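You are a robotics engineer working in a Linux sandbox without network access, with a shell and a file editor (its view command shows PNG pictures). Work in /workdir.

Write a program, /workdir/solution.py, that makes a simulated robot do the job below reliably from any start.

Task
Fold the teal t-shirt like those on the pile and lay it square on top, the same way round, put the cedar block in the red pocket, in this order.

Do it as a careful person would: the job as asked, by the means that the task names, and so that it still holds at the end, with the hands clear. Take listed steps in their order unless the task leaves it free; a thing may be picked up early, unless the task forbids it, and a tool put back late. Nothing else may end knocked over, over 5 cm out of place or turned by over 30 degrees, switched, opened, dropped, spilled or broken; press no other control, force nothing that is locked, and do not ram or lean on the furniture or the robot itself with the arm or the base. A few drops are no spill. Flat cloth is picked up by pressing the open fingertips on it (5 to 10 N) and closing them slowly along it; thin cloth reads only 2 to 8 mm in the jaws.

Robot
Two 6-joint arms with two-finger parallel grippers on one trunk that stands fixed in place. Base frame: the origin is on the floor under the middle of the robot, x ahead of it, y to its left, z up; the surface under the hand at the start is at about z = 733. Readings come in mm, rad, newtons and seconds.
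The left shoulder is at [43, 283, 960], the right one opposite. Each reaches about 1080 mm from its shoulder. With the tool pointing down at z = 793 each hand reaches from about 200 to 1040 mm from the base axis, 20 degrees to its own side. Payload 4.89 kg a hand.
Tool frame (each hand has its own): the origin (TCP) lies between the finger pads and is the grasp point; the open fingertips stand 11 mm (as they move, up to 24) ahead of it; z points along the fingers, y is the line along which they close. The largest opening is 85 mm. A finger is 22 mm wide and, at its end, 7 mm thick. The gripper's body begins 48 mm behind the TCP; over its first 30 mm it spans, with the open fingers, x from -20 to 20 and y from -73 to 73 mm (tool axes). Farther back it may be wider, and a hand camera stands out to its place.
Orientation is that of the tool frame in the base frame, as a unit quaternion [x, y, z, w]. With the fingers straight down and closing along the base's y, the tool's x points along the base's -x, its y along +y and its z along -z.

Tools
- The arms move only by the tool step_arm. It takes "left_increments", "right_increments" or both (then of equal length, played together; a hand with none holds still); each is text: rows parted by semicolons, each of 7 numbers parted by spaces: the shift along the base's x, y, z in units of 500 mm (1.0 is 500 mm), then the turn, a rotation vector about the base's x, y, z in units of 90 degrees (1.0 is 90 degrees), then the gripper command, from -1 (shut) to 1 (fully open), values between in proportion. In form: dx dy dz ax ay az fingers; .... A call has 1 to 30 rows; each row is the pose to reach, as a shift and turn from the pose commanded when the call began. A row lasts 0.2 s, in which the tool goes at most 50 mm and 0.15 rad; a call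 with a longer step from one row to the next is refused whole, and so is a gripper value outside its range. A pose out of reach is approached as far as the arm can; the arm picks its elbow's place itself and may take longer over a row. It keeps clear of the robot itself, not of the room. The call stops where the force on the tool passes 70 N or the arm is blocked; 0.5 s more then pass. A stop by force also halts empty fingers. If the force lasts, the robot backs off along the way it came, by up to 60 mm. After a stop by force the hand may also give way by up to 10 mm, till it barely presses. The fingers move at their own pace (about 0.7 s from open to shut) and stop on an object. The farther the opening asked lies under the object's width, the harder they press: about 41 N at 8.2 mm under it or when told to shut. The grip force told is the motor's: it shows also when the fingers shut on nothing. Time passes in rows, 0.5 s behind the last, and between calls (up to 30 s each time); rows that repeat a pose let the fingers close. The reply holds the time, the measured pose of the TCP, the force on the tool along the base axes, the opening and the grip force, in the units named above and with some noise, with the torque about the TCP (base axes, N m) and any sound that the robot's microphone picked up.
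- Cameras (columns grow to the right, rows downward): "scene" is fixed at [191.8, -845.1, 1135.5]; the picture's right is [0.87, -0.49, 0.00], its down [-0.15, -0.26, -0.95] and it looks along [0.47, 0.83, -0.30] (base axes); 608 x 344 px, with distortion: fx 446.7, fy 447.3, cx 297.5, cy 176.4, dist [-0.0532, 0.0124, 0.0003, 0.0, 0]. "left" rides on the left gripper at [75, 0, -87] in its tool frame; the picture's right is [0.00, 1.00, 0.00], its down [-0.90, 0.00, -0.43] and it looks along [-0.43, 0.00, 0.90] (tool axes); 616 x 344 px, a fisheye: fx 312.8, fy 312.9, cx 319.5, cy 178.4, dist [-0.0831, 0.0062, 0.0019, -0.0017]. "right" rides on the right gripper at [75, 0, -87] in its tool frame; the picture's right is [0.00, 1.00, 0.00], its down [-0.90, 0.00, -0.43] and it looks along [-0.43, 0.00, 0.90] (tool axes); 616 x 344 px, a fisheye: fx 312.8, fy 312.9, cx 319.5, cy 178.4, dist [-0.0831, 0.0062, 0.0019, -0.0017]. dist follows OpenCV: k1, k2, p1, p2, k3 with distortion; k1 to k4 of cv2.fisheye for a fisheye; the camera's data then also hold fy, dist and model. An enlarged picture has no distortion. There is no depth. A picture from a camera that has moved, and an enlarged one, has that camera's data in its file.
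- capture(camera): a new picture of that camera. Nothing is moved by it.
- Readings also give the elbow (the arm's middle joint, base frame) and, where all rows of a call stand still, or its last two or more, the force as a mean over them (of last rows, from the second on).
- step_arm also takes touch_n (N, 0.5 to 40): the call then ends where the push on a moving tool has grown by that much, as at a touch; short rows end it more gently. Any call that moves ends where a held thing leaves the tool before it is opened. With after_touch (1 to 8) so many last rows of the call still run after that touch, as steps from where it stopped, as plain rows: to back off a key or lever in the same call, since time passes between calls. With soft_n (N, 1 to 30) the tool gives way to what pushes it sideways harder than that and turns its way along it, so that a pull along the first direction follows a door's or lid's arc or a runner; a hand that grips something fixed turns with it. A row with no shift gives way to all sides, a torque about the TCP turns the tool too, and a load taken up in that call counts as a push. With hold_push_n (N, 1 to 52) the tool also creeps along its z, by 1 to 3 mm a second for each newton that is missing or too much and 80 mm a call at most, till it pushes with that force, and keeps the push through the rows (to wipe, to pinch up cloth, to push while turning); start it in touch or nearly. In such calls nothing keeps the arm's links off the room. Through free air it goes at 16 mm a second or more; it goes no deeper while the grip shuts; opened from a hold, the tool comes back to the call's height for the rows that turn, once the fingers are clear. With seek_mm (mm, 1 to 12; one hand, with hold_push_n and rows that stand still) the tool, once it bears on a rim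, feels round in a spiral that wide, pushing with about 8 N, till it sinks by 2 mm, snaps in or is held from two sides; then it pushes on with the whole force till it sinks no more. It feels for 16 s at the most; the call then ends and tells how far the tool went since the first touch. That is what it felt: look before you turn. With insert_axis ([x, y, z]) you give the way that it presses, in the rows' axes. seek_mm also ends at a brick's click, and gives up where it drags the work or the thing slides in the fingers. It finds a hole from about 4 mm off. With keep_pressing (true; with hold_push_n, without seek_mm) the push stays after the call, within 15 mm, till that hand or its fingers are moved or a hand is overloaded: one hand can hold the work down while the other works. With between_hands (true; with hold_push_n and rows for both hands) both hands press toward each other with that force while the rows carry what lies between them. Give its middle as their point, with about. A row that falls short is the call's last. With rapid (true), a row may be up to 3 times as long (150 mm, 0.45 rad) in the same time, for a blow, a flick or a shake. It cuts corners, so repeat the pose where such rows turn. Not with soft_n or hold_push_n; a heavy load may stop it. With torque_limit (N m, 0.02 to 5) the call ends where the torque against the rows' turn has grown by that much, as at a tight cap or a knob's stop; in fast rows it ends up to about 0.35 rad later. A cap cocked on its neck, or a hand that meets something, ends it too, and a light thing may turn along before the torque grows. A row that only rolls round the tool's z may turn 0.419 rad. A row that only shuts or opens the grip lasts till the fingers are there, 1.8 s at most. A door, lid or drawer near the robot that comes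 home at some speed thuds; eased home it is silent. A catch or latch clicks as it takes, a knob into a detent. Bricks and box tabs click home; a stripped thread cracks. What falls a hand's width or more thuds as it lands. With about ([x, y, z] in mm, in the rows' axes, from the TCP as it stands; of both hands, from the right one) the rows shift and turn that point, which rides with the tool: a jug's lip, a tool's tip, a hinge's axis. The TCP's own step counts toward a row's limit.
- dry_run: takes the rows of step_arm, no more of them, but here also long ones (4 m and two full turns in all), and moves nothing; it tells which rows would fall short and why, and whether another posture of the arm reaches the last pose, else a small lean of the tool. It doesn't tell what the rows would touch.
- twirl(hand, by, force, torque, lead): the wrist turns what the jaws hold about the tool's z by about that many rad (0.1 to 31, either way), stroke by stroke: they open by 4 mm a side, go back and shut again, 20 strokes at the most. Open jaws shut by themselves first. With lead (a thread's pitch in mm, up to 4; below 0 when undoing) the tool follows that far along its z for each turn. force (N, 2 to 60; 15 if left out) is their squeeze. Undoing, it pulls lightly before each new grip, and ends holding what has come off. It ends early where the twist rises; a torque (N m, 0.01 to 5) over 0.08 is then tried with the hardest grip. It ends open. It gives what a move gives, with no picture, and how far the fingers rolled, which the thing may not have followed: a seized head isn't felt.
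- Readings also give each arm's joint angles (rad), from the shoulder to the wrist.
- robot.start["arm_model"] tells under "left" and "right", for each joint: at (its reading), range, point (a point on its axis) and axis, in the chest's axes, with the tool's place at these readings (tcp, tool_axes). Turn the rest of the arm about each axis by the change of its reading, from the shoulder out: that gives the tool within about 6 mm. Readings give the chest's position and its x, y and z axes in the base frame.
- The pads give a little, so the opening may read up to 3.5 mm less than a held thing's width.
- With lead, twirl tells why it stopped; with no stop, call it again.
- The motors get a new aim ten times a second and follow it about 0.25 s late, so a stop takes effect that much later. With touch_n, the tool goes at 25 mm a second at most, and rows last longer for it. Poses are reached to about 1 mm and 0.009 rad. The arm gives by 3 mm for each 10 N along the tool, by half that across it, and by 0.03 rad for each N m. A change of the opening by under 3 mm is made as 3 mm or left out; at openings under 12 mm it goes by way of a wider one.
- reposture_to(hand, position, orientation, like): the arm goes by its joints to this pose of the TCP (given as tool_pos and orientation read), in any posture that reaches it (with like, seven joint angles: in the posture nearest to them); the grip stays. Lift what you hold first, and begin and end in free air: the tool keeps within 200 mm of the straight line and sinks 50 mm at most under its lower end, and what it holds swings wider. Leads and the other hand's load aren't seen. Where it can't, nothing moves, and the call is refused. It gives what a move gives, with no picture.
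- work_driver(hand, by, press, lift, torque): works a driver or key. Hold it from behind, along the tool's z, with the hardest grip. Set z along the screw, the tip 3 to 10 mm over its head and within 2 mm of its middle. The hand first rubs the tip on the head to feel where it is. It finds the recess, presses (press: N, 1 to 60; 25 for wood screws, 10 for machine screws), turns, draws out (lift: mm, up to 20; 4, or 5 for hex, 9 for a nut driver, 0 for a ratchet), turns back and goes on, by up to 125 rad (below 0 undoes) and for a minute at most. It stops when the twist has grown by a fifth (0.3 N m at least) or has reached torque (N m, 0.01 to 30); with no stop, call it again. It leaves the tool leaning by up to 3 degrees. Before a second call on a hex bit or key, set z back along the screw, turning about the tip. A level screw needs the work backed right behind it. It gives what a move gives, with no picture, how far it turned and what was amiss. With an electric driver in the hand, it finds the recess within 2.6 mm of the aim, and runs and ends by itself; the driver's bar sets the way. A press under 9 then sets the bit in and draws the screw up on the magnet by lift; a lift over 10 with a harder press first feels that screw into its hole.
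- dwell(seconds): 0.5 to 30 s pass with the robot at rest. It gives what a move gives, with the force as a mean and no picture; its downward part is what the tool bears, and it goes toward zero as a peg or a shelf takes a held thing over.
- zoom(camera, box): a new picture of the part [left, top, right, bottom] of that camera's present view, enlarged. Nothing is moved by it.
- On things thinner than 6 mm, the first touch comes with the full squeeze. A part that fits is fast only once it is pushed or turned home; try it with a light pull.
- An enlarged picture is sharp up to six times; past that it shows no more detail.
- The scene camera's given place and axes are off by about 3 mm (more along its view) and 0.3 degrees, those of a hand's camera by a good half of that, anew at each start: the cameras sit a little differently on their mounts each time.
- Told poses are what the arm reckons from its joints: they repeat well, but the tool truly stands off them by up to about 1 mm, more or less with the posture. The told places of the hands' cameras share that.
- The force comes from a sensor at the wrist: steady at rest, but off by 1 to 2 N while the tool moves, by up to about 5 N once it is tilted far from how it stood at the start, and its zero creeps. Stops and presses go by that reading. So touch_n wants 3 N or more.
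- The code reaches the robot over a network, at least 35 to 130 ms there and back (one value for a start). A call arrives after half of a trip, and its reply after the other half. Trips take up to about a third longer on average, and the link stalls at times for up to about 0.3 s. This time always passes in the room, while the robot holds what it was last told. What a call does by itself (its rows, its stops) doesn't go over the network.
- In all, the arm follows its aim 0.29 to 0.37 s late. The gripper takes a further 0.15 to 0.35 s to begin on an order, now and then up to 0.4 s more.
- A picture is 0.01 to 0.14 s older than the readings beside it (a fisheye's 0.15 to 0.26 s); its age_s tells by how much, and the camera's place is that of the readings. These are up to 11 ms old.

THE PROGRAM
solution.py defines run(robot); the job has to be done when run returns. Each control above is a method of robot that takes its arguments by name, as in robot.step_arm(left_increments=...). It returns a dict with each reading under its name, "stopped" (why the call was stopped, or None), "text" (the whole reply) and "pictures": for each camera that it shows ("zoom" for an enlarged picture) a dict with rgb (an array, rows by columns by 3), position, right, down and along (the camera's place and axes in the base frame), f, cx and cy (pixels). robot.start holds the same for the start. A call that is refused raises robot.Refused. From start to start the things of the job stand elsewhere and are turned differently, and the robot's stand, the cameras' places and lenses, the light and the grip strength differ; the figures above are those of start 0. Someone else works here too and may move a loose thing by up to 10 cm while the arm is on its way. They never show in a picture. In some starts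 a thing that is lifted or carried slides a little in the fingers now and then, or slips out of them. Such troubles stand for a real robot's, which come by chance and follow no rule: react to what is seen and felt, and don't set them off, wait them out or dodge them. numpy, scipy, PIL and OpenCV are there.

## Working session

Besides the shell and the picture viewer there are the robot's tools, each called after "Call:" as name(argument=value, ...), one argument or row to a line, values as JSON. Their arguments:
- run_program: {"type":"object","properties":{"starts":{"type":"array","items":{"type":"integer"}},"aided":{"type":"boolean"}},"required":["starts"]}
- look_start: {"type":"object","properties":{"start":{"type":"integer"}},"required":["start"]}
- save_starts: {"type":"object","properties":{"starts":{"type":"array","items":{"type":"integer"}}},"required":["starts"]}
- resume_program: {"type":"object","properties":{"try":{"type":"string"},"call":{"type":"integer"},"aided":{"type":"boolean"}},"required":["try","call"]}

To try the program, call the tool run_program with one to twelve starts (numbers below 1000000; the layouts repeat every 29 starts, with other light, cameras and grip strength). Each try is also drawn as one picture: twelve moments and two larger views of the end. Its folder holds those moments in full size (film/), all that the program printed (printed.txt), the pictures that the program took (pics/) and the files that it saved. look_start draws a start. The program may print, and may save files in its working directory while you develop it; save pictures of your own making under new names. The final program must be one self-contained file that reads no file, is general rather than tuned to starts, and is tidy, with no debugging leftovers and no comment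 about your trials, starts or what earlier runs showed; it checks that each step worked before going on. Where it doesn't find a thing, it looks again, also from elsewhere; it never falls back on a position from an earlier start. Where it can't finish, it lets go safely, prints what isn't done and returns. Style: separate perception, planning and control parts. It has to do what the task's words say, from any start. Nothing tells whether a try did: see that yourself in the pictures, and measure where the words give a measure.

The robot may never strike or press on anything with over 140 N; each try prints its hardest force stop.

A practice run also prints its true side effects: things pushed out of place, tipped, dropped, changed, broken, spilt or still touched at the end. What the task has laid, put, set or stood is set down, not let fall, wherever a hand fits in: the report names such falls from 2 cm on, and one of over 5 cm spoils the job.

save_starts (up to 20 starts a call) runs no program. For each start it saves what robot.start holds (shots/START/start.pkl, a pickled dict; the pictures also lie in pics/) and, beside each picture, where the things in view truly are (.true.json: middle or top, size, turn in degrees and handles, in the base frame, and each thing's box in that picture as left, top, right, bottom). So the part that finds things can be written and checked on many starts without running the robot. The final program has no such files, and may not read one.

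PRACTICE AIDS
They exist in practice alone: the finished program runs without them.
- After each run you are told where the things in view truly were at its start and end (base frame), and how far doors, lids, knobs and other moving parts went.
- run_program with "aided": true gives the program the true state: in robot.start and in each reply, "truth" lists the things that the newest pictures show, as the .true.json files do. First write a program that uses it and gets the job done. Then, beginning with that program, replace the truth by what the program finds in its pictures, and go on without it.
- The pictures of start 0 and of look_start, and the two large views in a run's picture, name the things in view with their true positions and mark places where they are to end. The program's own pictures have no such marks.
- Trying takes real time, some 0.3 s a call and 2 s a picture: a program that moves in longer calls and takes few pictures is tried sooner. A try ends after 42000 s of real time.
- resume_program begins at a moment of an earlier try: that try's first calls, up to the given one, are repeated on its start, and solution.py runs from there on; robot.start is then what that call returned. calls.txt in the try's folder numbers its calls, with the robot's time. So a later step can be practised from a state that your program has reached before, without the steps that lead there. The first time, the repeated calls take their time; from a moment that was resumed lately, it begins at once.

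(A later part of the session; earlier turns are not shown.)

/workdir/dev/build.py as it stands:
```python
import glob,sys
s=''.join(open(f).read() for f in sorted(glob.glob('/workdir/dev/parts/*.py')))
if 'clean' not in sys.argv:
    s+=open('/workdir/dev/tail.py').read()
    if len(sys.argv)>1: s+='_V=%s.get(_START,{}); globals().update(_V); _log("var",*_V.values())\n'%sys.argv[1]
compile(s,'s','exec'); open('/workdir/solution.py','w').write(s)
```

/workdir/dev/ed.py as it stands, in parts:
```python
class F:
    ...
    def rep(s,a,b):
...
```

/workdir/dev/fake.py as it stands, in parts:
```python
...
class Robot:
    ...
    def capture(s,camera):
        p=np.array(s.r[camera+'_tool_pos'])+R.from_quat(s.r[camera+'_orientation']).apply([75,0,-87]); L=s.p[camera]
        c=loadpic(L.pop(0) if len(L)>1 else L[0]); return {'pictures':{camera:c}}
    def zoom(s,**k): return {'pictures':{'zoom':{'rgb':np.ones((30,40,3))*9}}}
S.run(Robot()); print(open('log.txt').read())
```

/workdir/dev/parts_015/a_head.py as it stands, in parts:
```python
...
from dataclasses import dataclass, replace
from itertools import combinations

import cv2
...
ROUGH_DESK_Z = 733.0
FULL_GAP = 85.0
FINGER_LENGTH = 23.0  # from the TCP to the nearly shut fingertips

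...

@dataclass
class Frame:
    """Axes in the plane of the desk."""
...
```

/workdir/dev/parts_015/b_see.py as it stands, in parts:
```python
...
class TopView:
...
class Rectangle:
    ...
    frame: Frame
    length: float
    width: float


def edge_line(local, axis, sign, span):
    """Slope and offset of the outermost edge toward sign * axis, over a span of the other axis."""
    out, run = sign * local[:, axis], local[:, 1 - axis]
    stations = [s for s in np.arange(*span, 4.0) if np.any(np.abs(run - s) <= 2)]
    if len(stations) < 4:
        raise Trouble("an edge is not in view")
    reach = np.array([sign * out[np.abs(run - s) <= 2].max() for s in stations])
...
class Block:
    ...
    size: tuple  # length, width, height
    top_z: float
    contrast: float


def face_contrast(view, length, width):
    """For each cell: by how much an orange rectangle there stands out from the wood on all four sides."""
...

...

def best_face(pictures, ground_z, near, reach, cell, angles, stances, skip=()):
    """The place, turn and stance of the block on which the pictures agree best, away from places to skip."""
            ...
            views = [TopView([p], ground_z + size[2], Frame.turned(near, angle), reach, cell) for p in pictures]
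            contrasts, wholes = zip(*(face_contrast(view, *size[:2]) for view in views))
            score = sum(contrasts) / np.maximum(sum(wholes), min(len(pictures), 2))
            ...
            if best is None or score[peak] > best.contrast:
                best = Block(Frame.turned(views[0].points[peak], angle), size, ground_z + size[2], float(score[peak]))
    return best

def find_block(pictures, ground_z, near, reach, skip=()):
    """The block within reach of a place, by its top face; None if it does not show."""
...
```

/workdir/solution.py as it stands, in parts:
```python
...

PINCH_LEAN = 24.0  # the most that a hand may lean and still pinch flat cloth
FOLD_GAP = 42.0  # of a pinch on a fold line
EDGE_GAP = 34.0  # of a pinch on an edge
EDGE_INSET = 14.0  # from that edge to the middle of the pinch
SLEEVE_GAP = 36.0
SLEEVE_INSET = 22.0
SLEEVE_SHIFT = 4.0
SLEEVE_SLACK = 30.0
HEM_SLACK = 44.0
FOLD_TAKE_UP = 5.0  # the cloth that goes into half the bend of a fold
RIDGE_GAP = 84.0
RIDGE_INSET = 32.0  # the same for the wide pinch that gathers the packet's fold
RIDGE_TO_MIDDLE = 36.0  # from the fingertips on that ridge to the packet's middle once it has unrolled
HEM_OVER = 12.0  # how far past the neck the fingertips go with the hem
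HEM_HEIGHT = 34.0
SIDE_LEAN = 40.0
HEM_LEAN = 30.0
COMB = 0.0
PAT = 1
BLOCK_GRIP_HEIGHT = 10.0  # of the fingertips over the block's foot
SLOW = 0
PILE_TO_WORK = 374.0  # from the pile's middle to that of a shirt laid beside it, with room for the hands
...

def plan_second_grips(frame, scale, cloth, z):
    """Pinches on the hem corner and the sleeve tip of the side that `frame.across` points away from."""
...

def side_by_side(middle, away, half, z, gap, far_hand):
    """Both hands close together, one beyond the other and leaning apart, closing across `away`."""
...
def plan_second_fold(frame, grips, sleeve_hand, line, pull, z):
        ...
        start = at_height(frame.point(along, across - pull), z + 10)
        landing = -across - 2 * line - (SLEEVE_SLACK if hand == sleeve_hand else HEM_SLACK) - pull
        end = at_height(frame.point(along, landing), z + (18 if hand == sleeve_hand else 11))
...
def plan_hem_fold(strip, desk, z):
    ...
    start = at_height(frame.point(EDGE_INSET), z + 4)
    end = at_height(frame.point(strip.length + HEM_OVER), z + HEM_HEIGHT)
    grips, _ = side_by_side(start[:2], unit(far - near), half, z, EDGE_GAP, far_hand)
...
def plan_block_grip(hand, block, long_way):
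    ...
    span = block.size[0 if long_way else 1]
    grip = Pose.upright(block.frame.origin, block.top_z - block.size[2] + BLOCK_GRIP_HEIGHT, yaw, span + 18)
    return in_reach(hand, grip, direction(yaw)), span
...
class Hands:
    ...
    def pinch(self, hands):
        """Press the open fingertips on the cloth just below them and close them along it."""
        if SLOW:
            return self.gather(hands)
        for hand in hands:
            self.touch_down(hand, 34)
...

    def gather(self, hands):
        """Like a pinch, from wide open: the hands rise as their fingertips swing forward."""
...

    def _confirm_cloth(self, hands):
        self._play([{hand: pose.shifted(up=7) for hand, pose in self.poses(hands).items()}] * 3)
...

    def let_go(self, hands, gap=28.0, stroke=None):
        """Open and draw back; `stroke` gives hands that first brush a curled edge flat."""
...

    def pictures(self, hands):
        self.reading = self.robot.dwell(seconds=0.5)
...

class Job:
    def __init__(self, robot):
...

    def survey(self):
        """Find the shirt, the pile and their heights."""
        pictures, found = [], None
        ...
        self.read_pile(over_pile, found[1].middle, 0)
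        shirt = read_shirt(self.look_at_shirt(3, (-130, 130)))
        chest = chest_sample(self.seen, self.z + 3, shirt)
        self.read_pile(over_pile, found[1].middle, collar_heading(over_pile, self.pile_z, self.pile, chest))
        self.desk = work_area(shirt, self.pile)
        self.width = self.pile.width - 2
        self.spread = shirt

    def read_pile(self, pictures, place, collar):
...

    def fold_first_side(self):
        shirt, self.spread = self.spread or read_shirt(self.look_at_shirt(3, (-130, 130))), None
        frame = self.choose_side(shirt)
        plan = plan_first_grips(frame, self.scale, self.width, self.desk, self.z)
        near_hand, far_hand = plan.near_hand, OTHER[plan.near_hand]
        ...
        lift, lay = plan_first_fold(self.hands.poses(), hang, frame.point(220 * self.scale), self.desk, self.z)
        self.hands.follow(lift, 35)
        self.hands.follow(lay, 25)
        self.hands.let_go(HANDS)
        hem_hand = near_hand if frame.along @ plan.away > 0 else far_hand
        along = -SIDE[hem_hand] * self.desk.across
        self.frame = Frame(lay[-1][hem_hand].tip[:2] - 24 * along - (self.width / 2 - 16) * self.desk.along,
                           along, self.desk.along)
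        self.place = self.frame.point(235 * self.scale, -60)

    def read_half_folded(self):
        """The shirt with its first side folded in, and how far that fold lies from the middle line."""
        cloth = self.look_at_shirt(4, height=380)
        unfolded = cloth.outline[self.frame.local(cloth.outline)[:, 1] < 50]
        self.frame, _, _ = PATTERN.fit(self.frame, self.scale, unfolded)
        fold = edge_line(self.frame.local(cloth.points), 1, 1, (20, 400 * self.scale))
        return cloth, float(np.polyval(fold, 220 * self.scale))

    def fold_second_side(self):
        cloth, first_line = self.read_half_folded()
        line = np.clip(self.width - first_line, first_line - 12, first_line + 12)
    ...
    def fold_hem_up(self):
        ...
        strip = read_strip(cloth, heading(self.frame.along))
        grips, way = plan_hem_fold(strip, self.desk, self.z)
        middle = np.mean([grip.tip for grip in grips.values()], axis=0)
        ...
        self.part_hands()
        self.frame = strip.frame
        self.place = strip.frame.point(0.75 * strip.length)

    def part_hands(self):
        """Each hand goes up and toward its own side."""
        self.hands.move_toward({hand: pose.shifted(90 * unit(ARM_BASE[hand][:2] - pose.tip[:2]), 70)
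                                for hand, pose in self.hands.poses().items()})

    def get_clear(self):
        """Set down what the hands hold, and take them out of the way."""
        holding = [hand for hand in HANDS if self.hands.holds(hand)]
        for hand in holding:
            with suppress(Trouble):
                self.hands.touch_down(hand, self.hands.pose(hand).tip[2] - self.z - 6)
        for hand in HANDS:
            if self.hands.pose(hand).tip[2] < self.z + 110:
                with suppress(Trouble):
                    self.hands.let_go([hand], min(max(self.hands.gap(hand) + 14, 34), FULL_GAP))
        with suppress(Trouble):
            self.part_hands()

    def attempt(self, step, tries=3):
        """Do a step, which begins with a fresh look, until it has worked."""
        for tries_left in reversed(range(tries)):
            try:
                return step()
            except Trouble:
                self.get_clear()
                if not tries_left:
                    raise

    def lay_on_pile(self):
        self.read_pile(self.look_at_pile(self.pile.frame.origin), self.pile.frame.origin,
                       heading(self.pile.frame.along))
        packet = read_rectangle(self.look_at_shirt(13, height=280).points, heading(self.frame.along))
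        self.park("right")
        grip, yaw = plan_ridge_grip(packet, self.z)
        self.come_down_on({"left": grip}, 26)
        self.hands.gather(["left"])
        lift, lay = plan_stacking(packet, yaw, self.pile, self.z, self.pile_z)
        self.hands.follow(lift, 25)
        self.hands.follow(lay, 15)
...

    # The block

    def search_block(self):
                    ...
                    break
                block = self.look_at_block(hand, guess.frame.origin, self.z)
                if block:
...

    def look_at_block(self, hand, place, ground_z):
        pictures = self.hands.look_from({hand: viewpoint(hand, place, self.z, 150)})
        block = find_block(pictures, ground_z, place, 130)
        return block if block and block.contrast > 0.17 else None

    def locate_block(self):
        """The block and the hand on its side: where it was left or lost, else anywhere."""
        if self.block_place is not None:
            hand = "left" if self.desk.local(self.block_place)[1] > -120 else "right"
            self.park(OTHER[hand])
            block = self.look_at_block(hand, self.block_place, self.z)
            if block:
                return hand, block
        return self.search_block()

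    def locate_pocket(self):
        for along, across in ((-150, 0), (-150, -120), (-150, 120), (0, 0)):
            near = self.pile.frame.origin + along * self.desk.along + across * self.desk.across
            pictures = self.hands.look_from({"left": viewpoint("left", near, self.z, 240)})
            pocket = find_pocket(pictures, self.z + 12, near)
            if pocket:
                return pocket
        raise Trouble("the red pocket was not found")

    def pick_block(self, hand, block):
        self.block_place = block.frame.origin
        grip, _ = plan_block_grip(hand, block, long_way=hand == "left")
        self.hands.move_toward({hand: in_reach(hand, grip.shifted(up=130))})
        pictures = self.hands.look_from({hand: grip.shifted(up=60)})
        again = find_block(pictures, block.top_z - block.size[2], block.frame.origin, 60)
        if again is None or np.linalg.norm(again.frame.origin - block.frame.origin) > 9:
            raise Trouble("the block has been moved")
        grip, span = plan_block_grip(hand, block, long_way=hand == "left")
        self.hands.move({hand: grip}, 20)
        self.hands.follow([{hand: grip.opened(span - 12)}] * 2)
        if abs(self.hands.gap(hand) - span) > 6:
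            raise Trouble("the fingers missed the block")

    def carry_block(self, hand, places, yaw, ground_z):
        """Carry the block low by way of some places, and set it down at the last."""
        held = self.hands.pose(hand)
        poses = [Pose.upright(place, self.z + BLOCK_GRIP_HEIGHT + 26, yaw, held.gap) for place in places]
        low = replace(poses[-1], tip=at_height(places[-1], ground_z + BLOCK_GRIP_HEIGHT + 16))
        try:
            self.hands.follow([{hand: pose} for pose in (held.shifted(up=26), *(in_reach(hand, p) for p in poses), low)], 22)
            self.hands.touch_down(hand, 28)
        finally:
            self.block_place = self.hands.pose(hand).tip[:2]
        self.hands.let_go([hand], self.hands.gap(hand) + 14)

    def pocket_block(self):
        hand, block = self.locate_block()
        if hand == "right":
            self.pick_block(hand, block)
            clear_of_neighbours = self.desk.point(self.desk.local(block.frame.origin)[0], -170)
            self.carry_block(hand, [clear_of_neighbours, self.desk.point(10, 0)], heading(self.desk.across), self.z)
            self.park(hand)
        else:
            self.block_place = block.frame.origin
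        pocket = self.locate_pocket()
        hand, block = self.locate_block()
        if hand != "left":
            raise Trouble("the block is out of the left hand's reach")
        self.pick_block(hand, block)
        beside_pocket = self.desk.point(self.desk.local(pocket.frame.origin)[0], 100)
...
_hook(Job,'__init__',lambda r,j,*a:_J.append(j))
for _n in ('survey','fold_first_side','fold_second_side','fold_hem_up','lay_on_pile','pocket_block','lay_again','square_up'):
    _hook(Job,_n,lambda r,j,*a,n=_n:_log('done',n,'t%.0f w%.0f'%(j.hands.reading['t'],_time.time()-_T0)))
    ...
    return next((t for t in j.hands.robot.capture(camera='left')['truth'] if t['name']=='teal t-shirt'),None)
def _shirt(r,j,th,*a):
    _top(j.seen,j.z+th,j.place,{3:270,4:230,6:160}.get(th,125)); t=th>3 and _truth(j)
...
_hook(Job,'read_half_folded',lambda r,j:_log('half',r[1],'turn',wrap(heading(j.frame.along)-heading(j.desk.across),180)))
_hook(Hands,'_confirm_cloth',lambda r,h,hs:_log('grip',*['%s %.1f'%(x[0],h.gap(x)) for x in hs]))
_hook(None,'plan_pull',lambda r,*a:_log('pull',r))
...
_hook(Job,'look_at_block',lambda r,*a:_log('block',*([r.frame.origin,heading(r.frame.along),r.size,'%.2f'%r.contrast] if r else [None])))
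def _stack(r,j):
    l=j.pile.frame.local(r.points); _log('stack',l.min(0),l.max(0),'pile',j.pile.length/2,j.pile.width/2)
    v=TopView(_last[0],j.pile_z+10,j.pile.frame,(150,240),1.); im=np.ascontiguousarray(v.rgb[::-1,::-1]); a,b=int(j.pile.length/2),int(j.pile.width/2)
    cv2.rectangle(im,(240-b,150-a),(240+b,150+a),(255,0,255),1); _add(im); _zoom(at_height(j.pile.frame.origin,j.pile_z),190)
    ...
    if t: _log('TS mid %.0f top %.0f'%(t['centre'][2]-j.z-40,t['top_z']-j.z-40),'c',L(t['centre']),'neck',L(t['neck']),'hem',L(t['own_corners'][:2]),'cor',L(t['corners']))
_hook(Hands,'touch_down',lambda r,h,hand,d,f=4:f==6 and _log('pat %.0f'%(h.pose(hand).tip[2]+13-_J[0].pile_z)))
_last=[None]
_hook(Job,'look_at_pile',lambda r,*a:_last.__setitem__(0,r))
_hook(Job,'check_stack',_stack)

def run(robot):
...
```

```bash
cd /workdir/dev; python3 - <<'EOF'
from ed import F
f=F('a')
f.rep("from itertools import combinations\n","from enum import IntEnum\nfrom itertools import combinations\n")

f=F('b')
f.rep("""    length: float
    width: float


def edge_line""","""    length: float
    width: float

    def overhang(self, points):
        \"\"\"How far the outermost points reach past each of the four edges.\"\"\"
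        local = self.frame.local(points)
        return np.r_[local.max(axis=0), -local.min(axis=0)] - np.tile((self.length / 2, self.width / 2), 2)


def edge_line""")
f.rep('''@dataclass
class Strip:''','''class Stage(IntEnum):
    """How far the shirt has got."""
    SPREAD, ONE_SIDE_IN, STRIP, PACKET, ON_PILE = range(5)


def stage_of(cloth, pile):
    """Told from the face and the size of a shirt on the desk."""
    width, length = sorted(cv2.minAreaRect(np.float32(cloth.points))[1])
    if length > 1.75 * pile.length:
        if width > 1.9 * pile.width and cloth.face_up:
            return Stage.SPREAD
        if not cloth.face_up:
            return Stage.ONE_SIDE_IN if width > pile.width + 45 else Stage.STRIP
    elif abs(length - pile.length) < 55 and abs(width - pile.width) < 55 and not cloth.face_up:
        return Stage.PACKET
    raise Trouble("the shirt has lost its shape")


def read_one_side_in(cloth, rough, scale, width):
    """The frame of a shirt that is folded in on the side of `rough.across`, and that fold's way from its middle."""
    frame = replace(rough, origin=cloth.middle)
    local = frame.local(cloth.points)
    slope, fold = edge_line(local, 1, 1, (-190, 150))
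    hem = edge_line(local, 0, -1, (fold - 170, fold - 30))[1]
    frame = Frame.turned(frame.point(hem, fold + slope * hem - width / 2),
                         heading(frame.along + slope * frame.across)).facing(rough.across)
    frame, _, _ = PATTERN.fit(frame, scale, cloth.outline[frame.local(cloth.outline)[:, 1] < 50])
    fold = edge_line(frame.local(cloth.points), 1, 1, (20, 400 * scale))
    return frame, float(np.polyval(fold, 220 * scale))


@dataclass
class Strip:''')
f.span('def face_contrast','def best_face','''def face_contrast(view, length, width, on_tray):
    """For each cell: by how much an orange rectangle there stands out on all four sides, and if it is in view.

    The block is brighter than the desk's wood, and yellower than anything on the tray.
    """
    red, green, blue = np.moveaxis(np.log(view.rgb + 3), 2, 0)
    glow = green - blue if on_tray else 1.5 * red - 0.5 * green

    def mean(image, size, shift=(0, 0)):
        smooth = ndimage.uniform_filter(image, [2 * int(s / view.cell / 2) + 1 for s in size])
        return ndimage.shift(smooth, -np.array(shift) / view.cell, order=1) if np.any(shift) else smooth

    steps = []
    for sign in (1, -1):
        for size, way, half in (((4, 0.8 * width), (sign, 0), length / 2), ((0.8 * length, 4), (0, sign), width / 2)):
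            inner, outer = (mean(glow, size, np.multiply(way, half + offset)) for offset in (-3, 7 if on_tray else 3))
            steps.append(np.minimum(inner - outer, 0.5))
    face, border, round_about = (0.8 * length, 0.8 * width), (length + 12, width + 12), (100, 100)
    whole = mean(np.float32(view.seen), border) > 0.99
    even = mean(glow ** 2, face) - mean(glow, face) ** 2 < 0.1 ** 2
    fits = whole & even & (mean(red - green, face) > 0.4) & (mean(green - blue, face) > 0.12)
    if not on_tray:
        wood = np.float32((red - green > 0.2) & view.seen)
        wood_redness = mean((red - green) * wood, round_about) / (mean(wood, round_about) + 1e-6)
        fits &= (mean(red - green, face) > wood_redness + 0.02) & (mean(wood, border) > 0.85)
    return (0.7 * np.min(steps, axis=0) + 0.3 * np.mean(steps, axis=0)) * fits, whole


''')
f.rep("def best_face(pictures, ground_z, near, reach, cell, angles, stances, skip=()):","def best_face(pictures, ground_z, on_tray, near, reach, cell, angles, stances, skip=()):")
f.rep("face_contrast(view, *size[:2]) for","face_contrast(view, *size[:2], on_tray) for")
f.rep("""                best = Block(Frame.turned(views[0].points[peak], angle), size, ground_z + size[2], float(score[peak]))""",
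"""                best = Block(Frame.turned(views[0].points[peak], angle), size, ground_z, on_tray, float(score[peak]))""")
f.rep("    top_z: float\n","    foot_z: float\n    on_tray: bool\n")
f.span('def find_block',None,'''def find_block(pictures, desk_z, near, reach, on_tray=False, skip=()):
    """The block within reach of a place, by its top face; None if it does not show."""
    ground_z = desk_z + TRAY_FLOOR * on_tray
    rough = best_face(pictures, ground_z, on_tray, near, reach, 2.5, range(0, 180, 20), BLOCK_STANCES[::2], skip)
    angles = heading(rough.frame.along) + np.arange(-15, 16, 3)
    block = best_face(pictures, ground_z, on_tray, rough.frame.origin, 44, 1.0, angles, BLOCK_STANCES)
    return block if block.contrast > 0.08 else None


''')
f=F('a'); f.rep("FULL_GAP = 85.0\n","TRAY_FLOOR = 5.0  # over the desk\nFULL_GAP = 85.0\n")
EOF
cat > t6.py <<'EOF'
from offline import *
import re
for d in sorted(glob.glob('/workdir/runs/015_*')):
    log=open(d+'/log.txt').read(); z,ph,px,py,ang,L,W=map(float,re.findall(r'-?\d+\.?\d*',re.search(r'survey z.*',log)[0]))
    fs=sorted(glob.glob(d+'/pics/*.png')); p=pic([f for f in fs if 'left' in f][-1]); c=p.position[:2]+(55,0)
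    pk=S.find_pocket([p],z+12,c); b=S.find_block([p],z,c,130,True); b2=S.find_block([p],z,c,130,True,[b.frame.origin]); b3=S.find_block([p],z,c,130)
    print(d[-4:],pk.frame.local(b.frame.origin).round(),b.size,round(b.contrast,2),round(S.wrap(S.heading(b.frame.along)-S.heading(pk.frame.along),180)),b2 and b2.contrast,b3 and b3.contrast,end=' | ')
    pile=S.Rectangle(None,L,W)
    pairs=[(a,b) for a,b,c in zip(fs,fs[1:],fs[2:]) if 'left' in a and 'right' in b and 'left' in c and int(c[-12:-9])==int(a[-12:-9])+2]
    for pr,th in zip(pairs,(4,6,13)):
        P=[pic(f) for f in pr]; c=np.mean([p.position[:2] for p in P],0)+(90,0); cl=S.cloth_near(S.TopView.around(P,z+th,c,400),c)
        print(S.stage_of(cl,pile).name,np.round(sorted(cv2.minAreaRect(np.float32(cl.points))[1])),len(cl.printed)*4,end=' ')
        if th==4:
            sg=np.sign(cl.points[np.argmin(cl.points[:,0])][1]-cl.middle[1]); sc=float(re.search(r'sc (\S+)',log)[1])
            fr,l=S.read_one_side_in(cl,S.Frame(c,sg*S.direction(ang+90),S.direction(ang)),sc,W-2); print('%.1f'%l,re.search(r'half (\S+)',log)[1],end=' ')
    print()
EOF
python3 t6.py
```

```text
t103 [-1. -0.] (40, 26, 28) 0.29 4 0.1313406527042389 None | ONE_SIDE_IN [326. 437.] 0 78.6 78.6 STRIP [175. 437.] 0 PACKET [178. 236.] 0 
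t107 [1. 3.] (28, 26, 40) 0.4 -89 0.14569564163684845 0.0906512662768364 | ONE_SIDE_IN [334. 439.] 0 87.3 87.4 STRIP [183. 442.] 0 PACKET [190. 242.] 0 
t109 [ 3. -0.] (40, 28, 26) 0.37 -11 0.20256708562374115 None | ONE_SIDE_IN [336. 449.] 0 77.8 78.2 STRIP [187. 445.] 0 PACKET [187. 244.] 0 
t112 [-0. -0.] (40, 26, 28) 0.27 11 0.11177167296409607 0.11111327260732651 | ONE_SIDE_IN [335. 446.] 0 91.3 91.2 STRIP [194. 446.] 0 PACKET [196. 235.] 0 
t115 [184. -83.] (40, 26, 28) 0.15 10 0.14947184920310974 0.11980713158845901 | ONE_SIDE_IN [348. 446.] 0 90.1 90.3 STRIP [180. 446.] 0 PACKET [184. 237.] 0 
rt89 [0. 1.] (40, 28, 26) 0.26 0 0.10977435857057571 0.11023004353046417 | ONE_SIDE_IN [345. 443.] 0 89.4 89.3 STRIP [185. 440.] 0 PACKET [190. 231.] 0 
rt97 [1. 2.] (40, 26, 28) 0.27 -7 0.08830931782722473 0.10482816398143768 | ONE_SIDE_IN [336. 448.] 0 86.8 86.8 STRIP [184. 446.] 0 PACKET [187. 236.] 0 
rt99 [-2. -1.] (40, 26, 28) 0.18 -8 0.14317014813423157 0.18189652264118195 | ONE_SIDE_IN [330. 445.] 0 86.8 86.7 STRIP [188. 439.] 0 PACKET [198. 234.] 0 
```

```bash
cd /workdir/dev; python3 - <<'EOF'
from ed import F
f=F('b'); old=open('parts_015/b_see.py').read()
f.span('@dataclass\nclass Block',None,old[old.index('@dataclass\nclass Block'):])
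f.rep("    top_z: float\n","    foot_z: float\n")
f.rep("angle), size, ground_z + size[2], float(score[peak]))","angle), size, ground_z, float(score[peak]))")
f.rep('''"""The block within reach of a place, by its top face; None if it does not show."""''','''"""The block on the desk within reach of a place, by its top face; None if it does not show."""''')
f.rep('''    return block if block.contrast > 0.08 else None

''','''    return block if block.contrast > 0.08 else None


def find_block_on_tray(pictures, ground_z, pocket):
    """The block in the pocket or beside it: a small reddish patch that is yellower than the pocket."""
    view = TopView(pictures, ground_z + 24, pocket.frame, (240, 70), 1.0)
    red, green, blue = np.moveaxis(np.log(cv2.GaussianBlur(view.rgb, (0, 0), 1.5) + 3), 2, 0)
    inside = np.all(np.abs(pocket.frame.local(view.points)) < (0.42 * pocket.length, 0.4 * pocket.width), axis=2)
    yellow = green - blue - np.percentile((green - blue)[inside], 35)
    for patch in view.patches(ndimage.binary_opening((yellow > 0.17) & (red - green > 0.4), iterations=5), 550):
        centre, sides, angle = cv2.minAreaRect(np.float32(view.points[patch]))
        size = min(BLOCK_STANCES[::2], key=lambda stance: abs(stance[0] + 2 - max(sides)))
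        if 22 < min(sides) < 40 and max(sides) < 54 and view.seen[ndimage.binary_dilation(patch, iterations=4)].all():
            return Block(Frame.turned(centre, angle + 90 * (sides[1] > sides[0])), size, ground_z, yellow[patch].mean())
    return None

''')
EOF
cat > t6.py <<'EOF'
from offline import *
import re
for d in sorted(glob.glob('/workdir/runs/01[345]_*')):
    log=open(d+'/log.txt').read()
    if 'done pocket' not in log: continue
    z=float(re.search(r'survey z (\S+)',log)[1])
    fs=sorted(glob.glob(d+'/pics/*left.png')); print(d[-12:],end=' ')
    for f in fs[-4:]:
        p=pic(f); c=p.position[:2]+(55,0); pk=S.find_pocket([p],z+12,c)
        if pk:
            b=S.find_block_on_tray([p],z+5,pk)
            print('h%d'%(p.position[2]-z),b and (pk.frame.local(b.frame.origin).round().tolist(),b.size,round(float(b.contrast),2),round(S.wrap(S.heading(b.frame.along)-S.heading(pk.frame.along),180))),end=' | ')
    print()
EOF
python3 t6.py
```

```text
/013_start29 h349 None | 
/013_start30 h349 None | 
/013_start32 h349 None | 
/013_start41 h349 None | 
/013_start46 h349 None | 
/014_start62 h349 None | 
/014_start75 h348 None | 
/014_start80 h348 None | 
015_start103 h349 None | h259 ([-1.0, -2.0], (40, 26, 28), 0.3, 0) | 
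015_start107 h349 None | h260 ([1.0, 0.0], (40, 26, 28), 0.51, 0) | 
015_start109 h349 ([-29.0, 52.0], (40, 26, 28), 0.28, 0) | h258 ([0.0, -2.0], (40, 26, 28), 0.39, 0) | 
015_start112 h349 ([-88.0, 32.0], (40, 26, 28), 0.32, -80) | h260 ([-0.0, -1.0], (40, 26, 28), 0.29, 0) | 
015_start115 h349 ([216.0, -51.0], (40, 26, 28), 0.27, 0) | h259 ([-6.0, -1.0], (40, 26, 28), 0.27, 3) | 
/015_start89 h349 None | h259 ([-1.0, -1.0], (40, 26, 28), 0.27, 0) | 
/015_start97 h349 None | h259 ([1.0, -0.0], (40, 26, 28), 0.28, -3) | 
/015_start99 h349 None | h259 ([-3.0, -2.0], (40, 26, 28), 0.22, 0) | 
```

```bash
cd /workdir/dev; python3 - <<'EOF'
from ed import F
f=F('b')
f.span('def find_block_on_tray',None,'''def find_block_on_tray(pictures, ground_z, pocket):
    """The block in the pocket or beside it: a small patch that is about as red as the pocket, but yellower."""
    view = TopView(pictures, ground_z + 24, pocket.frame, (190, 60), 1.0)
    red, green, blue = np.moveaxis(np.log(cv2.GaussianBlur(view.rgb, (0, 0), 1.5) + 3), 2, 0)
    inside = np.all(np.abs(pocket.frame.local(view.points)) < (0.42 * pocket.length, 0.4 * pocket.width), axis=2)
    reddish = (red - green > 0.4) & (red > np.median(red[inside]) - 0.6)
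    yellow = green - blue - np.percentile((green - blue)[inside], 35)
    well_in_view = ndimage.binary_erosion(view.seen, iterations=4)
    found = []
    for level in (0.1, 0.14, 0.18, 0.24, 0.3):
        for patch in view.patches(ndimage.binary_opening(reddish & (yellow > level), iterations=5), 550):
            centre, sides, angle = cv2.minAreaRect(np.float32(view.points[patch]))
            contrast = yellow[patch].mean() - yellow[ndimage.binary_dilation(patch, iterations=8) & ~patch].mean()
            if 22 < min(sides) < 42 and max(sides) < 54 and contrast > 0.12 and well_in_view[patch].all():
                size = min(BLOCK_STANCES[::2], key=lambda stance: abs(stance[0] + 2 - max(sides)))
                found.append(Block(Frame.turned(centre, angle + 90 * (sides[1] > sides[0])), size, ground_z, contrast))
    return max(found, key=lambda block: block.contrast, default=None)


''')
EOF
python3 t6.py
```

```text
/013_start29 h349 None | 
/013_start30 h349 None | 
/013_start32 h349 None | 
/013_start41 h349 None | 
/013_start46 h349 None | 
/014_start62 h349 None | 
/014_start75 h348 None | 
/014_start80 h348 None | 
015_start103 h349 None | h259 ([-1.0, -2.0], (40, 26, 28), 0.27, 0) | 
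015_start107 h349 None | h260 ([1.0, 0.0], (40, 26, 28), 0.48, 0) | 
015_start109 h349 None | h258 ([1.0, -2.0], (40, 26, 28), 0.34, 0) | 
015_start112 h349 None | h260 ([-1.0, -1.0], (40, 26, 28), 0.26, 0) | 
015_start115 h349 None | h259 ([-2.0, -2.0], (40, 26, 28), 0.22, 0) | 
/015_start89 h349 None | h259 ([-1.0, -1.0], (40, 26, 28), 0.23, 0) | 
/015_start97 h349 None | h259 ([1.0, -0.0], (40, 26, 28), 0.25, -3) | 
/015_start99 h349 None | h259 ([-4.0, -1.0], (40, 26, 28), 0.18, 0) | 
```

```bash
cd /workdir/dev; python3 - <<'EOF'
from ed import F
f=F('c')
f.span('PINCH_LEAN = 24.0','\n\n@dataclass\nclass Pose','''PINCH_LEAN = 24.0  # the most that a hand may lean and still pinch flat cloth
PILE_TO_WORK = 374.0  # from the pile's middle to that of a shirt laid beside it, with room for the hands
FOLD_TAKE_UP = 8.0  # the cloth that goes into half the bend of a fold
# The way that carries an edge over a fold and lays it out taut, as (way on, height) in shares of its span.
OVER_FOLD = ((0, 0), (0.1, 0.13), (0.28, 0.29), (0.46, 0.33), (0.68, 0.19), (0.9, 0.03), (1, 0))

# How wide each kind of pinch begins, and how far its middle lies from the cloth's edge.
FOLD_GAP = 42.0
EDGE_GAP, EDGE_INSET = 34.0, 14.0
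SLEEVE_GAP, SLEEVE_INSET = 36.0, 22.0
RIDGE_GAP, RIDGE_INSET = 84.0, 32.0

# Where the fingertips stop short of a pinched part's mirror image, since it unrolls once let go.
SLEEVE_SLACK, CORNER_SLACK, HEM_SLACK = 30.0, 44.0, 0.0
RIDGE_TO_MIDDLE = 36.0  # from the fingertips on the ridge to the packet's middle once it has unrolled
# How far the fingers trail at the end of each move.
SIDE_LEAN, HEM_LEAN, LAY_LEAN = 40.0, 30.0, 45.0

BLOCK_GRIP_HEIGHT = 10.0  # of the fingertips over the block's foot
BLOCK_CARRY_HEIGHT = 30.0  # of the block's foot over the desk
''')
f.span('def plan_second_grips','def side_by_side','''def plan_second_grips(frame, scale, cloth, line, z):
    """Pinches on the hem corner and the sleeve tip, as far as they still lie outside the second fold line."""
    local = frame.local(cloth.points)
    sleeve = local[local[:, 0] > 230 * scale]
    depth = sleeve[:, 1].min()
    sleeve_grip = sleeve[sleeve[:, 1] < depth + 4, 0].mean() + 4, depth + SLEEVE_INSET
    corner_grip = 20, local[np.abs(local[:, 0] - 22) < 6, 1].min() + EDGE_INSET
    sleeve_hand = "left" if frame.along[1] > 0 else "right"
    parts = ((sleeve_hand, sleeve_grip, SLEEVE_GAP), (OTHER[sleeve_hand], corner_grip, EDGE_GAP))
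    grips = {hand: Pose.upright(frame.point(*point), z, heading(-frame.along), gap)
             for hand, point, gap in parts if point[1] < -line - 20}
    if not grips:
        raise Trouble("something sticks out where it can't be folded in")
    return sleeve_hand, grips


''')
f.rep("else HEM_SLACK) - pull","else CORNER_SLACK) - pull")
f.rep("end = at_height(frame.point(strip.length + HEM_OVER), z + HEM_HEIGHT)","end = at_height(frame.point(strip.length - EDGE_INSET - HEM_SLACK), z + 34)")
f.rep("block.top_z - block.size[2] + BLOCK_GRIP_HEIGHT","block.foot_z + BLOCK_GRIP_HEIGHT")

f=F('d')
f.rep("""        if SLOW:
            return self.gather(hands)
""","")
f.span('    def let_go','    def pictures','''    def let_go(self, hands, gap=28.0, rise=0.0, back=40.0):
        """Open, draw back along the fingers and go up."""
        self.move_toward({hand: pose.shifted(up=rise).opened(gap) for hand, pose in self.poses(hands).items()})
        opened = self.poses(hands)
        drawn = {hand: pose.backed(back) for hand, pose in opened.items()}
        self.follow([opened, drawn, {hand: pose.shifted(up=35) for hand, pose in drawn.items()}], 22, np.inf)

''')

f=F('e')
f.span('class Job:','    def survey','''MOST_MOVES = 9  # for the shirt and for the block, with those that have to be repeated
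# How the shirt is looked at: its outline's height, the hands' height, and how far ahead of its middle they look.
SHIRT_VIEWS = {Stage.SPREAD: (3, 340, (-130, 130)), Stage.ONE_SIDE_IN: (4, 380, (0,)),
               Stage.STRIP: (6, 300, (0,)), Stage.PACKET: (13, 280, (0,))}


class Job:
    def __init__(self, robot):
        self.hands = Hands(robot)
        self.z = ROUGH_DESK_Z
        self.desk = None  # Frame of the work area
        self.pile = None  # Rectangle, along toward the collars
        self.pile_z = None
        self.width = None  # of the folded shirt
        self.scale = 1.0  # of the shirt against the pattern
        self.chest = None  # what the shirt's chest looks like
        self.frame = None  # of the shirt: hem middle, toward the collar
        self.place = None  # where the shirt was last known to lie
        self.seen = []  # the pictures that it was last seen in
        self.pocket = None  # Rectangle
        self.block_place = None  # where the block was last known to be

    # Getting out of the way

    def park(self, hand):
        self.hands.move({hand: Pose.upright((520, 380 * SIDE[hand]), self.z + 260, 0, FULL_GAP)})

    def part_hands(self):
        """Each hand goes up and toward its own side."""
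        self.hands.move_toward({hand: pose.shifted(90 * unit(ARM_BASE[hand][:2] - pose.tip[:2]), 70)
                                for hand, pose in self.hands.poses().items()})

    def get_clear(self):
        """Set down what the hands hold, and take them out of the way."""
        for hand in [hand for hand in HANDS if self.hands.holds(hand)]:
            with suppress(Trouble):
                self.hands.touch_down(hand, self.hands.pose(hand).tip[2] - self.z - 6)
        for hand in HANDS:
            if self.hands.pose(hand).tip[2] < self.z + 110:
                with suppress(Trouble):
                    self.hands.let_go([hand], min(max(self.hands.gap(hand) + 14, 44), FULL_GAP), rise=3)
        with suppress(Trouble):
            self.part_hands()

    # Looking

    def look_down(self, place, height, apart=140.0):
        return self.hands.look_from({hand: viewpoint(hand, place, self.z, height, SIDE[hand] * apart)
                                     for hand in HANDS})

    def look_at_shirt(self, stage):
        """Look at the place where the shirt should be, and follow it if it lies off that place."""
        thickness, height, depths = SHIRT_VIEWS[stage]
        for _ in range(3):
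            self.seen = [p for depth in depths for p in self.look_down(self.place + (depth, 0), height)]
            cloth = cloth_near(TopView.around(self.seen, self.z + thickness, self.place, 400), self.place)
            off, self.place = np.linalg.norm(cloth.middle - self.place), cloth.middle
            if off < 70:
                break
        return cloth

    def inspect_shirt(self, expected):
        """The stage that the shirt is seen to be in, and its cloth."""
        cloth = self.look_at_shirt(expected)
        with suppress(Trouble):
            if stage_of(cloth, self.pile) == expected:
                return expected, cloth
        cloth = self.look_at_shirt(Stage.SPREAD)
        stage = stage_of(cloth, self.pile)
        return stage, cloth if stage == Stage.SPREAD else self.look_at_shirt(stage)

    def look_at_pile(self, place):
        return [picture for shift in ((-50, 30), (40, -70)) for picture in
                self.hands.look_from({"left": viewpoint("left", place + (shift[0], 0), self.z, 330, shift[1])})]

''')
f.rep('"""Find the shirt, the pile and their heights."""','"""Find the pile, the free place beside it and their heights; returns the shirt\'s cloth."""')
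f.rep("""        shirt = read_shirt(self.look_at_shirt(3, (-130, 130)))
        chest = chest_sample(self.seen, self.z + 3, shirt)
        self.read_pile(over_pile, found[1].middle, collar_heading(over_pile, self.pile_z, self.pile, chest))
""","""        shirt = read_shirt(self.look_at_shirt(Stage.SPREAD))
        self.chest = chest_sample(self.seen, self.z + 3, shirt)
        self.read_pile(over_pile, found[1].middle, collar_heading(over_pile, self.pile_z, self.pile, self.chest))
""")
f.rep("        self.spread = shirt\n","        return shirt.cloth\n")
f.rep("""    def fold_first_side(self):
        shirt, self.spread = self.spread or read_shirt(self.look_at_shirt(3, (-130, 130))), None
        frame = self.choose_side(shirt)
""","""    def fold_first_side(self, cloth):
        frame = self.choose_side(read_shirt(cloth))
""")
f.rep("""        self.hands.follow(lift, 35)
        self.hands.follow(lay, 25)
        self.hands.let_go(HANDS)
        hem_hand""","        hem_hand")
f.span("\n    def read_half_folded","        grips, way = plan_hem_fold",'''        self.hands.follow(lift, 35)
        self.hands.follow(lay, 25)
        self.hands.let_go(HANDS)

    def fold_second_side(self, cloth):
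        self.frame, first_line = read_one_side_in(cloth, self.frame, self.scale, self.width)
        line = np.clip(self.width - first_line, first_line - 12, first_line + 12)
        sleeve_hand, grips = plan_second_grips(self.frame, self.scale, cloth, line, self.z)
        pull = plan_pull(self.frame, self.scale, self.width, self.desk, self.z) if len(grips) == 2 else 0.0
        self.come_down_on(grips)
        self.hands.pinch(grips)
        self.place = self.frame.point(220 * self.scale, -pull - EDGE_GAP / 2)
        self.hands.follow(plan_second_fold(self.frame, grips, sleeve_hand, line, pull, self.z), 25)
        self.hands.let_go(grips)

    def fold_hem_up(self, cloth):
        strip = read_strip(cloth, heading(self.frame.along))
        self.frame = strip.frame.facing(self.desk.along)
''')
f.span("""        self.frame = strip.frame
""","    # The block",'''        self.place = strip.frame.point(0.75 * strip.length)

    def lay_on_pile(self, cloth):
        packet = read_rectangle(cloth.points, heading(self.frame.along))
        self.park("right")
        self.read_pile(self.look_at_pile(self.pile.frame.origin), self.pile.frame.origin,
                       heading(self.pile.frame.along))
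        grip, yaw = plan_ridge_grip(packet, self.z)
        self.come_down_on({"left": grip}, 26, first=[{"left": in_reach("left", grip.shifted(up=180))}])
        self.hands.gather("left")
        lift, lay = plan_stacking(packet, yaw, self.pile, self.z, self.pile_z)
        self.hands.follow(lift, 25)
        self.hands.follow(lay, 15)
        self.hands.let_go(["left"], gap=64, rise=8, back=60)

    def fold_and_stack(self):
        """Make the move that the shirt's state calls for, and look at what came of it, until it is on the pile."""
        moves = (self.fold_first_side, self.fold_second_side, self.fold_hem_up, self.lay_on_pile)
        stage, cloth = Stage.SPREAD, self.survey()
        for _ in range(MOST_MOVES):
            try:
                moves[stage](cloth)
                stage = Stage(stage + 1)
            except Trouble:
                self.get_clear()
            if stage == Stage.ON_PILE:
                return
            stage, cloth = self.inspect_shirt(stage)
        raise Trouble("a fold went wrong again and again")

    def smooth_stack(self):
        """Pat the shirt flat, and see that it lies like those under it."""
        pats = plan_pats(self.pile, self.pile_z + 42)
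        self.hands.move({"left": pats[0].shifted(up=40)})
        self.hands.follow([{"left": pat.shifted(up=-depth)} for pat in pats for depth in (0, 53, 53, 0)], 28)
        middle = self.pile.frame.origin
        pictures = self.look_at_pile(middle)
        top_z = print_height(pictures, middle, self.pile_z + np.arange(-14, 60, 2.0))
        top = cloth_near(TopView.around(pictures, top_z - 4, middle, 260), middle)
        collar = collar_heading(pictures, top_z, self.pile, self.chest)
        if not top.face_up or direction(collar) @ self.pile.frame.along < 0.7:
            raise Trouble("its front does not show as on the others")
        if self.pile.overhang(top.points).max() > 25:
            raise Trouble("it reaches over the pile's edge")

''')
f.span("    def locate_block","    def locate_pocket",'''    def locate_block(self):
        """The block and the hand on its side: where it was left or lost, else anywhere."""
        if self.block_place is None:
            return self.search_block()
        hand = "left" if self.desk.local(self.block_place)[1] > -120 else "right"
        self.park(OTHER[hand])
        if self.pocket and self.pocket.overhang([self.block_place]).max() < 70:
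            for height in (150, 200):
                pictures = self.hands.look_from({hand: viewpoint(hand, self.pocket.frame.origin, self.z, height)})
                self.pocket = find_pocket(pictures, self.z + POCKET_RIM, self.block_place) or self.pocket
                block = find_block_on_tray(pictures, self.z + TRAY_FLOOR, self.pocket)
                if block:
                    return hand, block
        block = self.look_at_block(hand, self.block_place)
        return (hand, block) if block else self.search_block()

''')
f.rep("self.look_at_block(hand, guess.frame.origin, self.z)","self.look_at_block(hand, guess.frame.origin)")
f.rep("def look_at_block(self, hand, place, ground_z):","def look_at_block(self, hand, place):")
f.rep("find_block(pictures, ground_z, place, 130)","find_block(pictures, self.z, place, 130)")
f.rep("find_pocket(pictures, self.z + 12, near)","find_pocket(pictures, self.z + POCKET_RIM, near)")
f.span("    def pick_block",None,'''    def pick_block(self, hand, block):
        grip, span = plan_block_grip(hand, block, long_way=hand == "left")
        self.hands.move_toward({hand: in_reach(hand, grip.shifted(up=130))})
        pictures = self.hands.look_from({hand: grip.shifted(up=60)})
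        if block.foot_z == self.z:
            again = find_block(pictures, self.z, block.frame.origin, 60)
            if again is None or np.linalg.norm(again.frame.origin - block.frame.origin) > 9:
                raise Trouble("the block has been moved")
        self.hands.move({hand: grip}, 20)
        self.hands.follow([{hand: grip.opened(span - 12)}] * 2)
        if abs(self.hands.gap(hand) - span) > 6:
            raise Trouble("the fingers missed the block")

    def carry_block(self, hand, places, yaw, ground_z):
        """Carry the block low by way of some places, and set it down at the last."""
        held = self.hands.pose(hand)
        height = self.z + BLOCK_CARRY_HEIGHT + BLOCK_GRIP_HEIGHT
        poses = [replace(held, tip=at_height(held.tip, height)),
                 *(in_reach(hand, Pose.upright(place, height, yaw, held.gap)) for place in places),
                 Pose.upright(places[-1], ground_z + BLOCK_GRIP_HEIGHT + 16, yaw, held.gap)]
        try:
            self.hands.follow([{hand: pose} for pose in poses], 22)
            self.hands.touch_down(hand, 28)
        finally:
            self.block_place = self.hands.pose(hand).tip[:2]
        self.hands.let_go([hand], max(self.hands.gap(hand), held.gap + 10) + 14)

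    def move_block_on(self, hand, block):
        """The right hand sets the block down for the left one, which takes it to the pocket."""
        if hand == "right":
            self.pick_block(hand, block)
            clear_of_neighbours = self.desk.point(self.desk.local(block.frame.origin)[0], -170)
            self.carry_block(hand, [clear_of_neighbours, self.desk.point(10, 0)], heading(self.desk.across), self.z)
        else:
            self.pocket = self.locate_pocket()
            self.pick_block(hand, block)
            middle = self.pocket.frame.origin
            in_line = self.desk.point(self.desk.local(middle)[0], max(self.desk.local(block.frame.origin)[1], 100))
            self.carry_block(hand, [in_line, middle], wrap(heading(self.pocket.frame.across), 180), self.z + TRAY_FLOOR)

    def pocket_block(self):
        """Move the block on until it is seen to lie in the pocket."""
        for _ in range(MOST_MOVES):
            hand, block = self.locate_block()
            self.block_place = block.frame.origin
            if self.pocket and self.pocket.overhang([self.block_place]).max() < -15:
                return self.park(hand)
            try:
                self.move_block_on(hand, block)
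            except Trouble:
                self.get_clear()
        raise Trouble("it got away again and again")


def run(robot):
    job = Job(robot)

    def succeeds(step, undone):
        try:
            step()
        except (Trouble, ValueError) as trouble:
            job.get_clear()
            print(f"Not done: {undone} ({trouble}).")
            return False
        return True

    if succeeds(job.fold_and_stack, "the shirt is not folded and on the pile, so the block was left where it is"):
        succeeds(job.smooth_stack, "the shirt does not lie neatly on the pile")
        succeeds(job.pocket_block, "the block is not in the pocket")
''')
f=F('a'); f.rep("TRAY_FLOOR = 5.0  # over the desk\n","TRAY_FLOOR, POCKET_RIM = 5.0, 12.0  # over the desk\n")
f=F('d')
f.span("    def gather","    def _confirm_cloth",'''    def gather(self, hand):
        """Like a pinch, from wide open: the hand rises as its fingertips swing forward."""
        self.touch_down(hand, 56)
        start = self.pose(hand)
        gaps = np.linspace(start.gap, 18, int((start.gap - 14) / 6) + 1)
        closing = [start.backed(fingertip_lag(start.gap) - fingertip_lag(before) + 0.1 * k).opened(gap)
                   for k, (before, gap) in enumerate(zip(gaps, gaps[1:]), 1)]
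        self._play([{hand: pose} for pose in [start] * 3 + closing + [closing[-1].opened(0)]], hold_push_n=9)
        self._confirm_cloth([hand])

''')
f=F('t')
f.rep("'pocket_block','lay_again','square_up'):","'pocket_block','move_block_on','smooth_stack','inspect_shirt'):")
f.span("def _shirt(","_hook(Hands,'_confirm_cloth'",'''def _shirt(r,j,st,*a):
    th=SHIRT_VIEWS[st][0]; _top(j.seen,j.z+th,j.place,{3:270,4:230,6:160}.get(th,125)); t=th>3 and _truth(j)
    if t: _log('T%d mid %.0f top %.0f'%(th,t['centre'][2]-j.z,t['top_z']-j.z),*(['neck,hem',j.frame.local(np.array([t['neck'],*t['own_corners'][:2]])[:,:2])[:,0].round()] if th==13 else []))
_hook(Job,'look_at_shirt',_shirt)
_hook(None,'read_one_side_in',lambda r,*a:_log('half',r[1],'turn',wrap(heading(r[0].along)-heading(_J[0].desk.across),180)))
_hook(None,'find_block_on_tray',lambda r,p,z,k:_log('tray',*([k.frame.local(r.frame.origin),'%.2f'%r.contrast] if r else [None])))
''')
f.span("def _stack(r,j):","    v=TopView(_last",'''def _stack(r,pictures,z,*a):
    j=_J[0]
    if j.frame is None: return
    r=cloth_near(TopView.around(pictures,z-4,j.pile.frame.origin,260),j.pile.frame.origin); _log('stack dz',z-j.pile_z,j.pile.overhang(r.points).round())
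''')
f.span("_hook(Hands,'touch_down'",None,'''_last=[None]
_hook(Job,'look_at_pile',lambda r,*a:_last.__setitem__(0,r))
_hook(None,'collar_heading',_stack)
''')
EOF
sed -i 's/^S.run(Robot())/S.Job.inspect_shirt=lambda j,e:(e,j.look_at_shirt(e))\nS.run(Robot())/' fake.py
cd ..; python3 dev/build.py; python3 -m pyflakes solution.py 2>&1 | head; python3 - <<'EOF'
import re
s=open('/workdir/dev/fake.py').read()
s=s.replace("c=loadpic(L.pop(0) if len(L)>1 else L[0]); return","k=min(range(min(4,len(L))),key=lambda i:np.linalg.norm(np.array(loadpic(L[i])['position'])-p)+12*i); c=loadpic(L.pop(k) if len(L)>1 else L[0]); return").replace("S.Job.inspect_shirt=lambda j,e:(e,j.look_at_shirt(e))\n","")
open('/workdir/dev/fake.py','w').write(s)
EOF
timeout 500 python3 dev/fake.py /workdir/runs/013_start30 2>&1 | tail -40 | cut -c1-200
```

```text
python3.13: No module named pyflakes
done inspect_shirt t74 w1
strip 425 hemw 185 w 183
grip l 3.0 r 3.0
done fold_hem_up t94 w2
done inspect_shirt t96 w2
packet 208.9 188.0
grip l 3.0
done lay_on_pile t127 w2
stack dz 34.0 [13.0, -2.0, 7.0, 13.0]
done smooth_stack t155 w2
block [834.9, -274.2] 94.0 (40, 28, 26) 0.42
done move_block_on t179 w3
block [537.4, 5.7] 94.0 (40, 28, 26) 0.29
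done move_block_on t203 w3
tray None
tray None
block None
block None
block None
block None
block None
block None
block None
block [537.1, 6.0] 94.0 (40, 28, 26) 0.20
TROUBLE move_block_on the red pocket was not found t238 move_block_on>locate_pocket []
block [537.1, 6.0] 94.0 (40, 28, 26) 0.20
TROUBLE move_block_on the red pocket was not found t250 move_block_on>locate_pocket []
block [537.1, 6.0] 94.0 (40, 28, 26) 0.20
TROUBLE move_block_on the red pocket was not found t263 move_block_on>locate_pocket []
block [537.1, 6.0] 94.0 (40, 28, 26) 0.20
TROUBLE move_block_on the red pocket was not found t275 move_block_on>locate_pocket []
block [537.1, 6.0] 94.0 (40, 28, 26) 0.20
TROUBLE move_block_on the red pocket was not found t288 move_block_on>locate_pocket []
block [537.1, 6.0] 94.0 (40, 28, 26) 0.20
TROUBLE move_block_on the red pocket was not found t301 move_block_on>locate_pocket []
block [537.1, 6.0] 94.0 (40, 28, 26) 0.20
TROUBLE move_block_on the red pocket was not found t313 move_block_on>locate_pocket []
TROUBLE pocket_block it got away again and again t314 pocket_block []
PRINT Not done: the block is not in the pocket (it got away again and again).
```

```bash
cd /workdir/dev; python3 - <<'EOF'
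from ed import F
f=F('e')
f.rep("""        cloth = self.look_at_shirt(expected)
        with suppress(Trouble):
""","""        with suppress(Trouble):
            cloth = self.look_at_shirt(expected)
""")
EOF
cd ..; python3 dev/build.py; cp -r dev/parts dev/parts_019; nproc
```

```text
2
```

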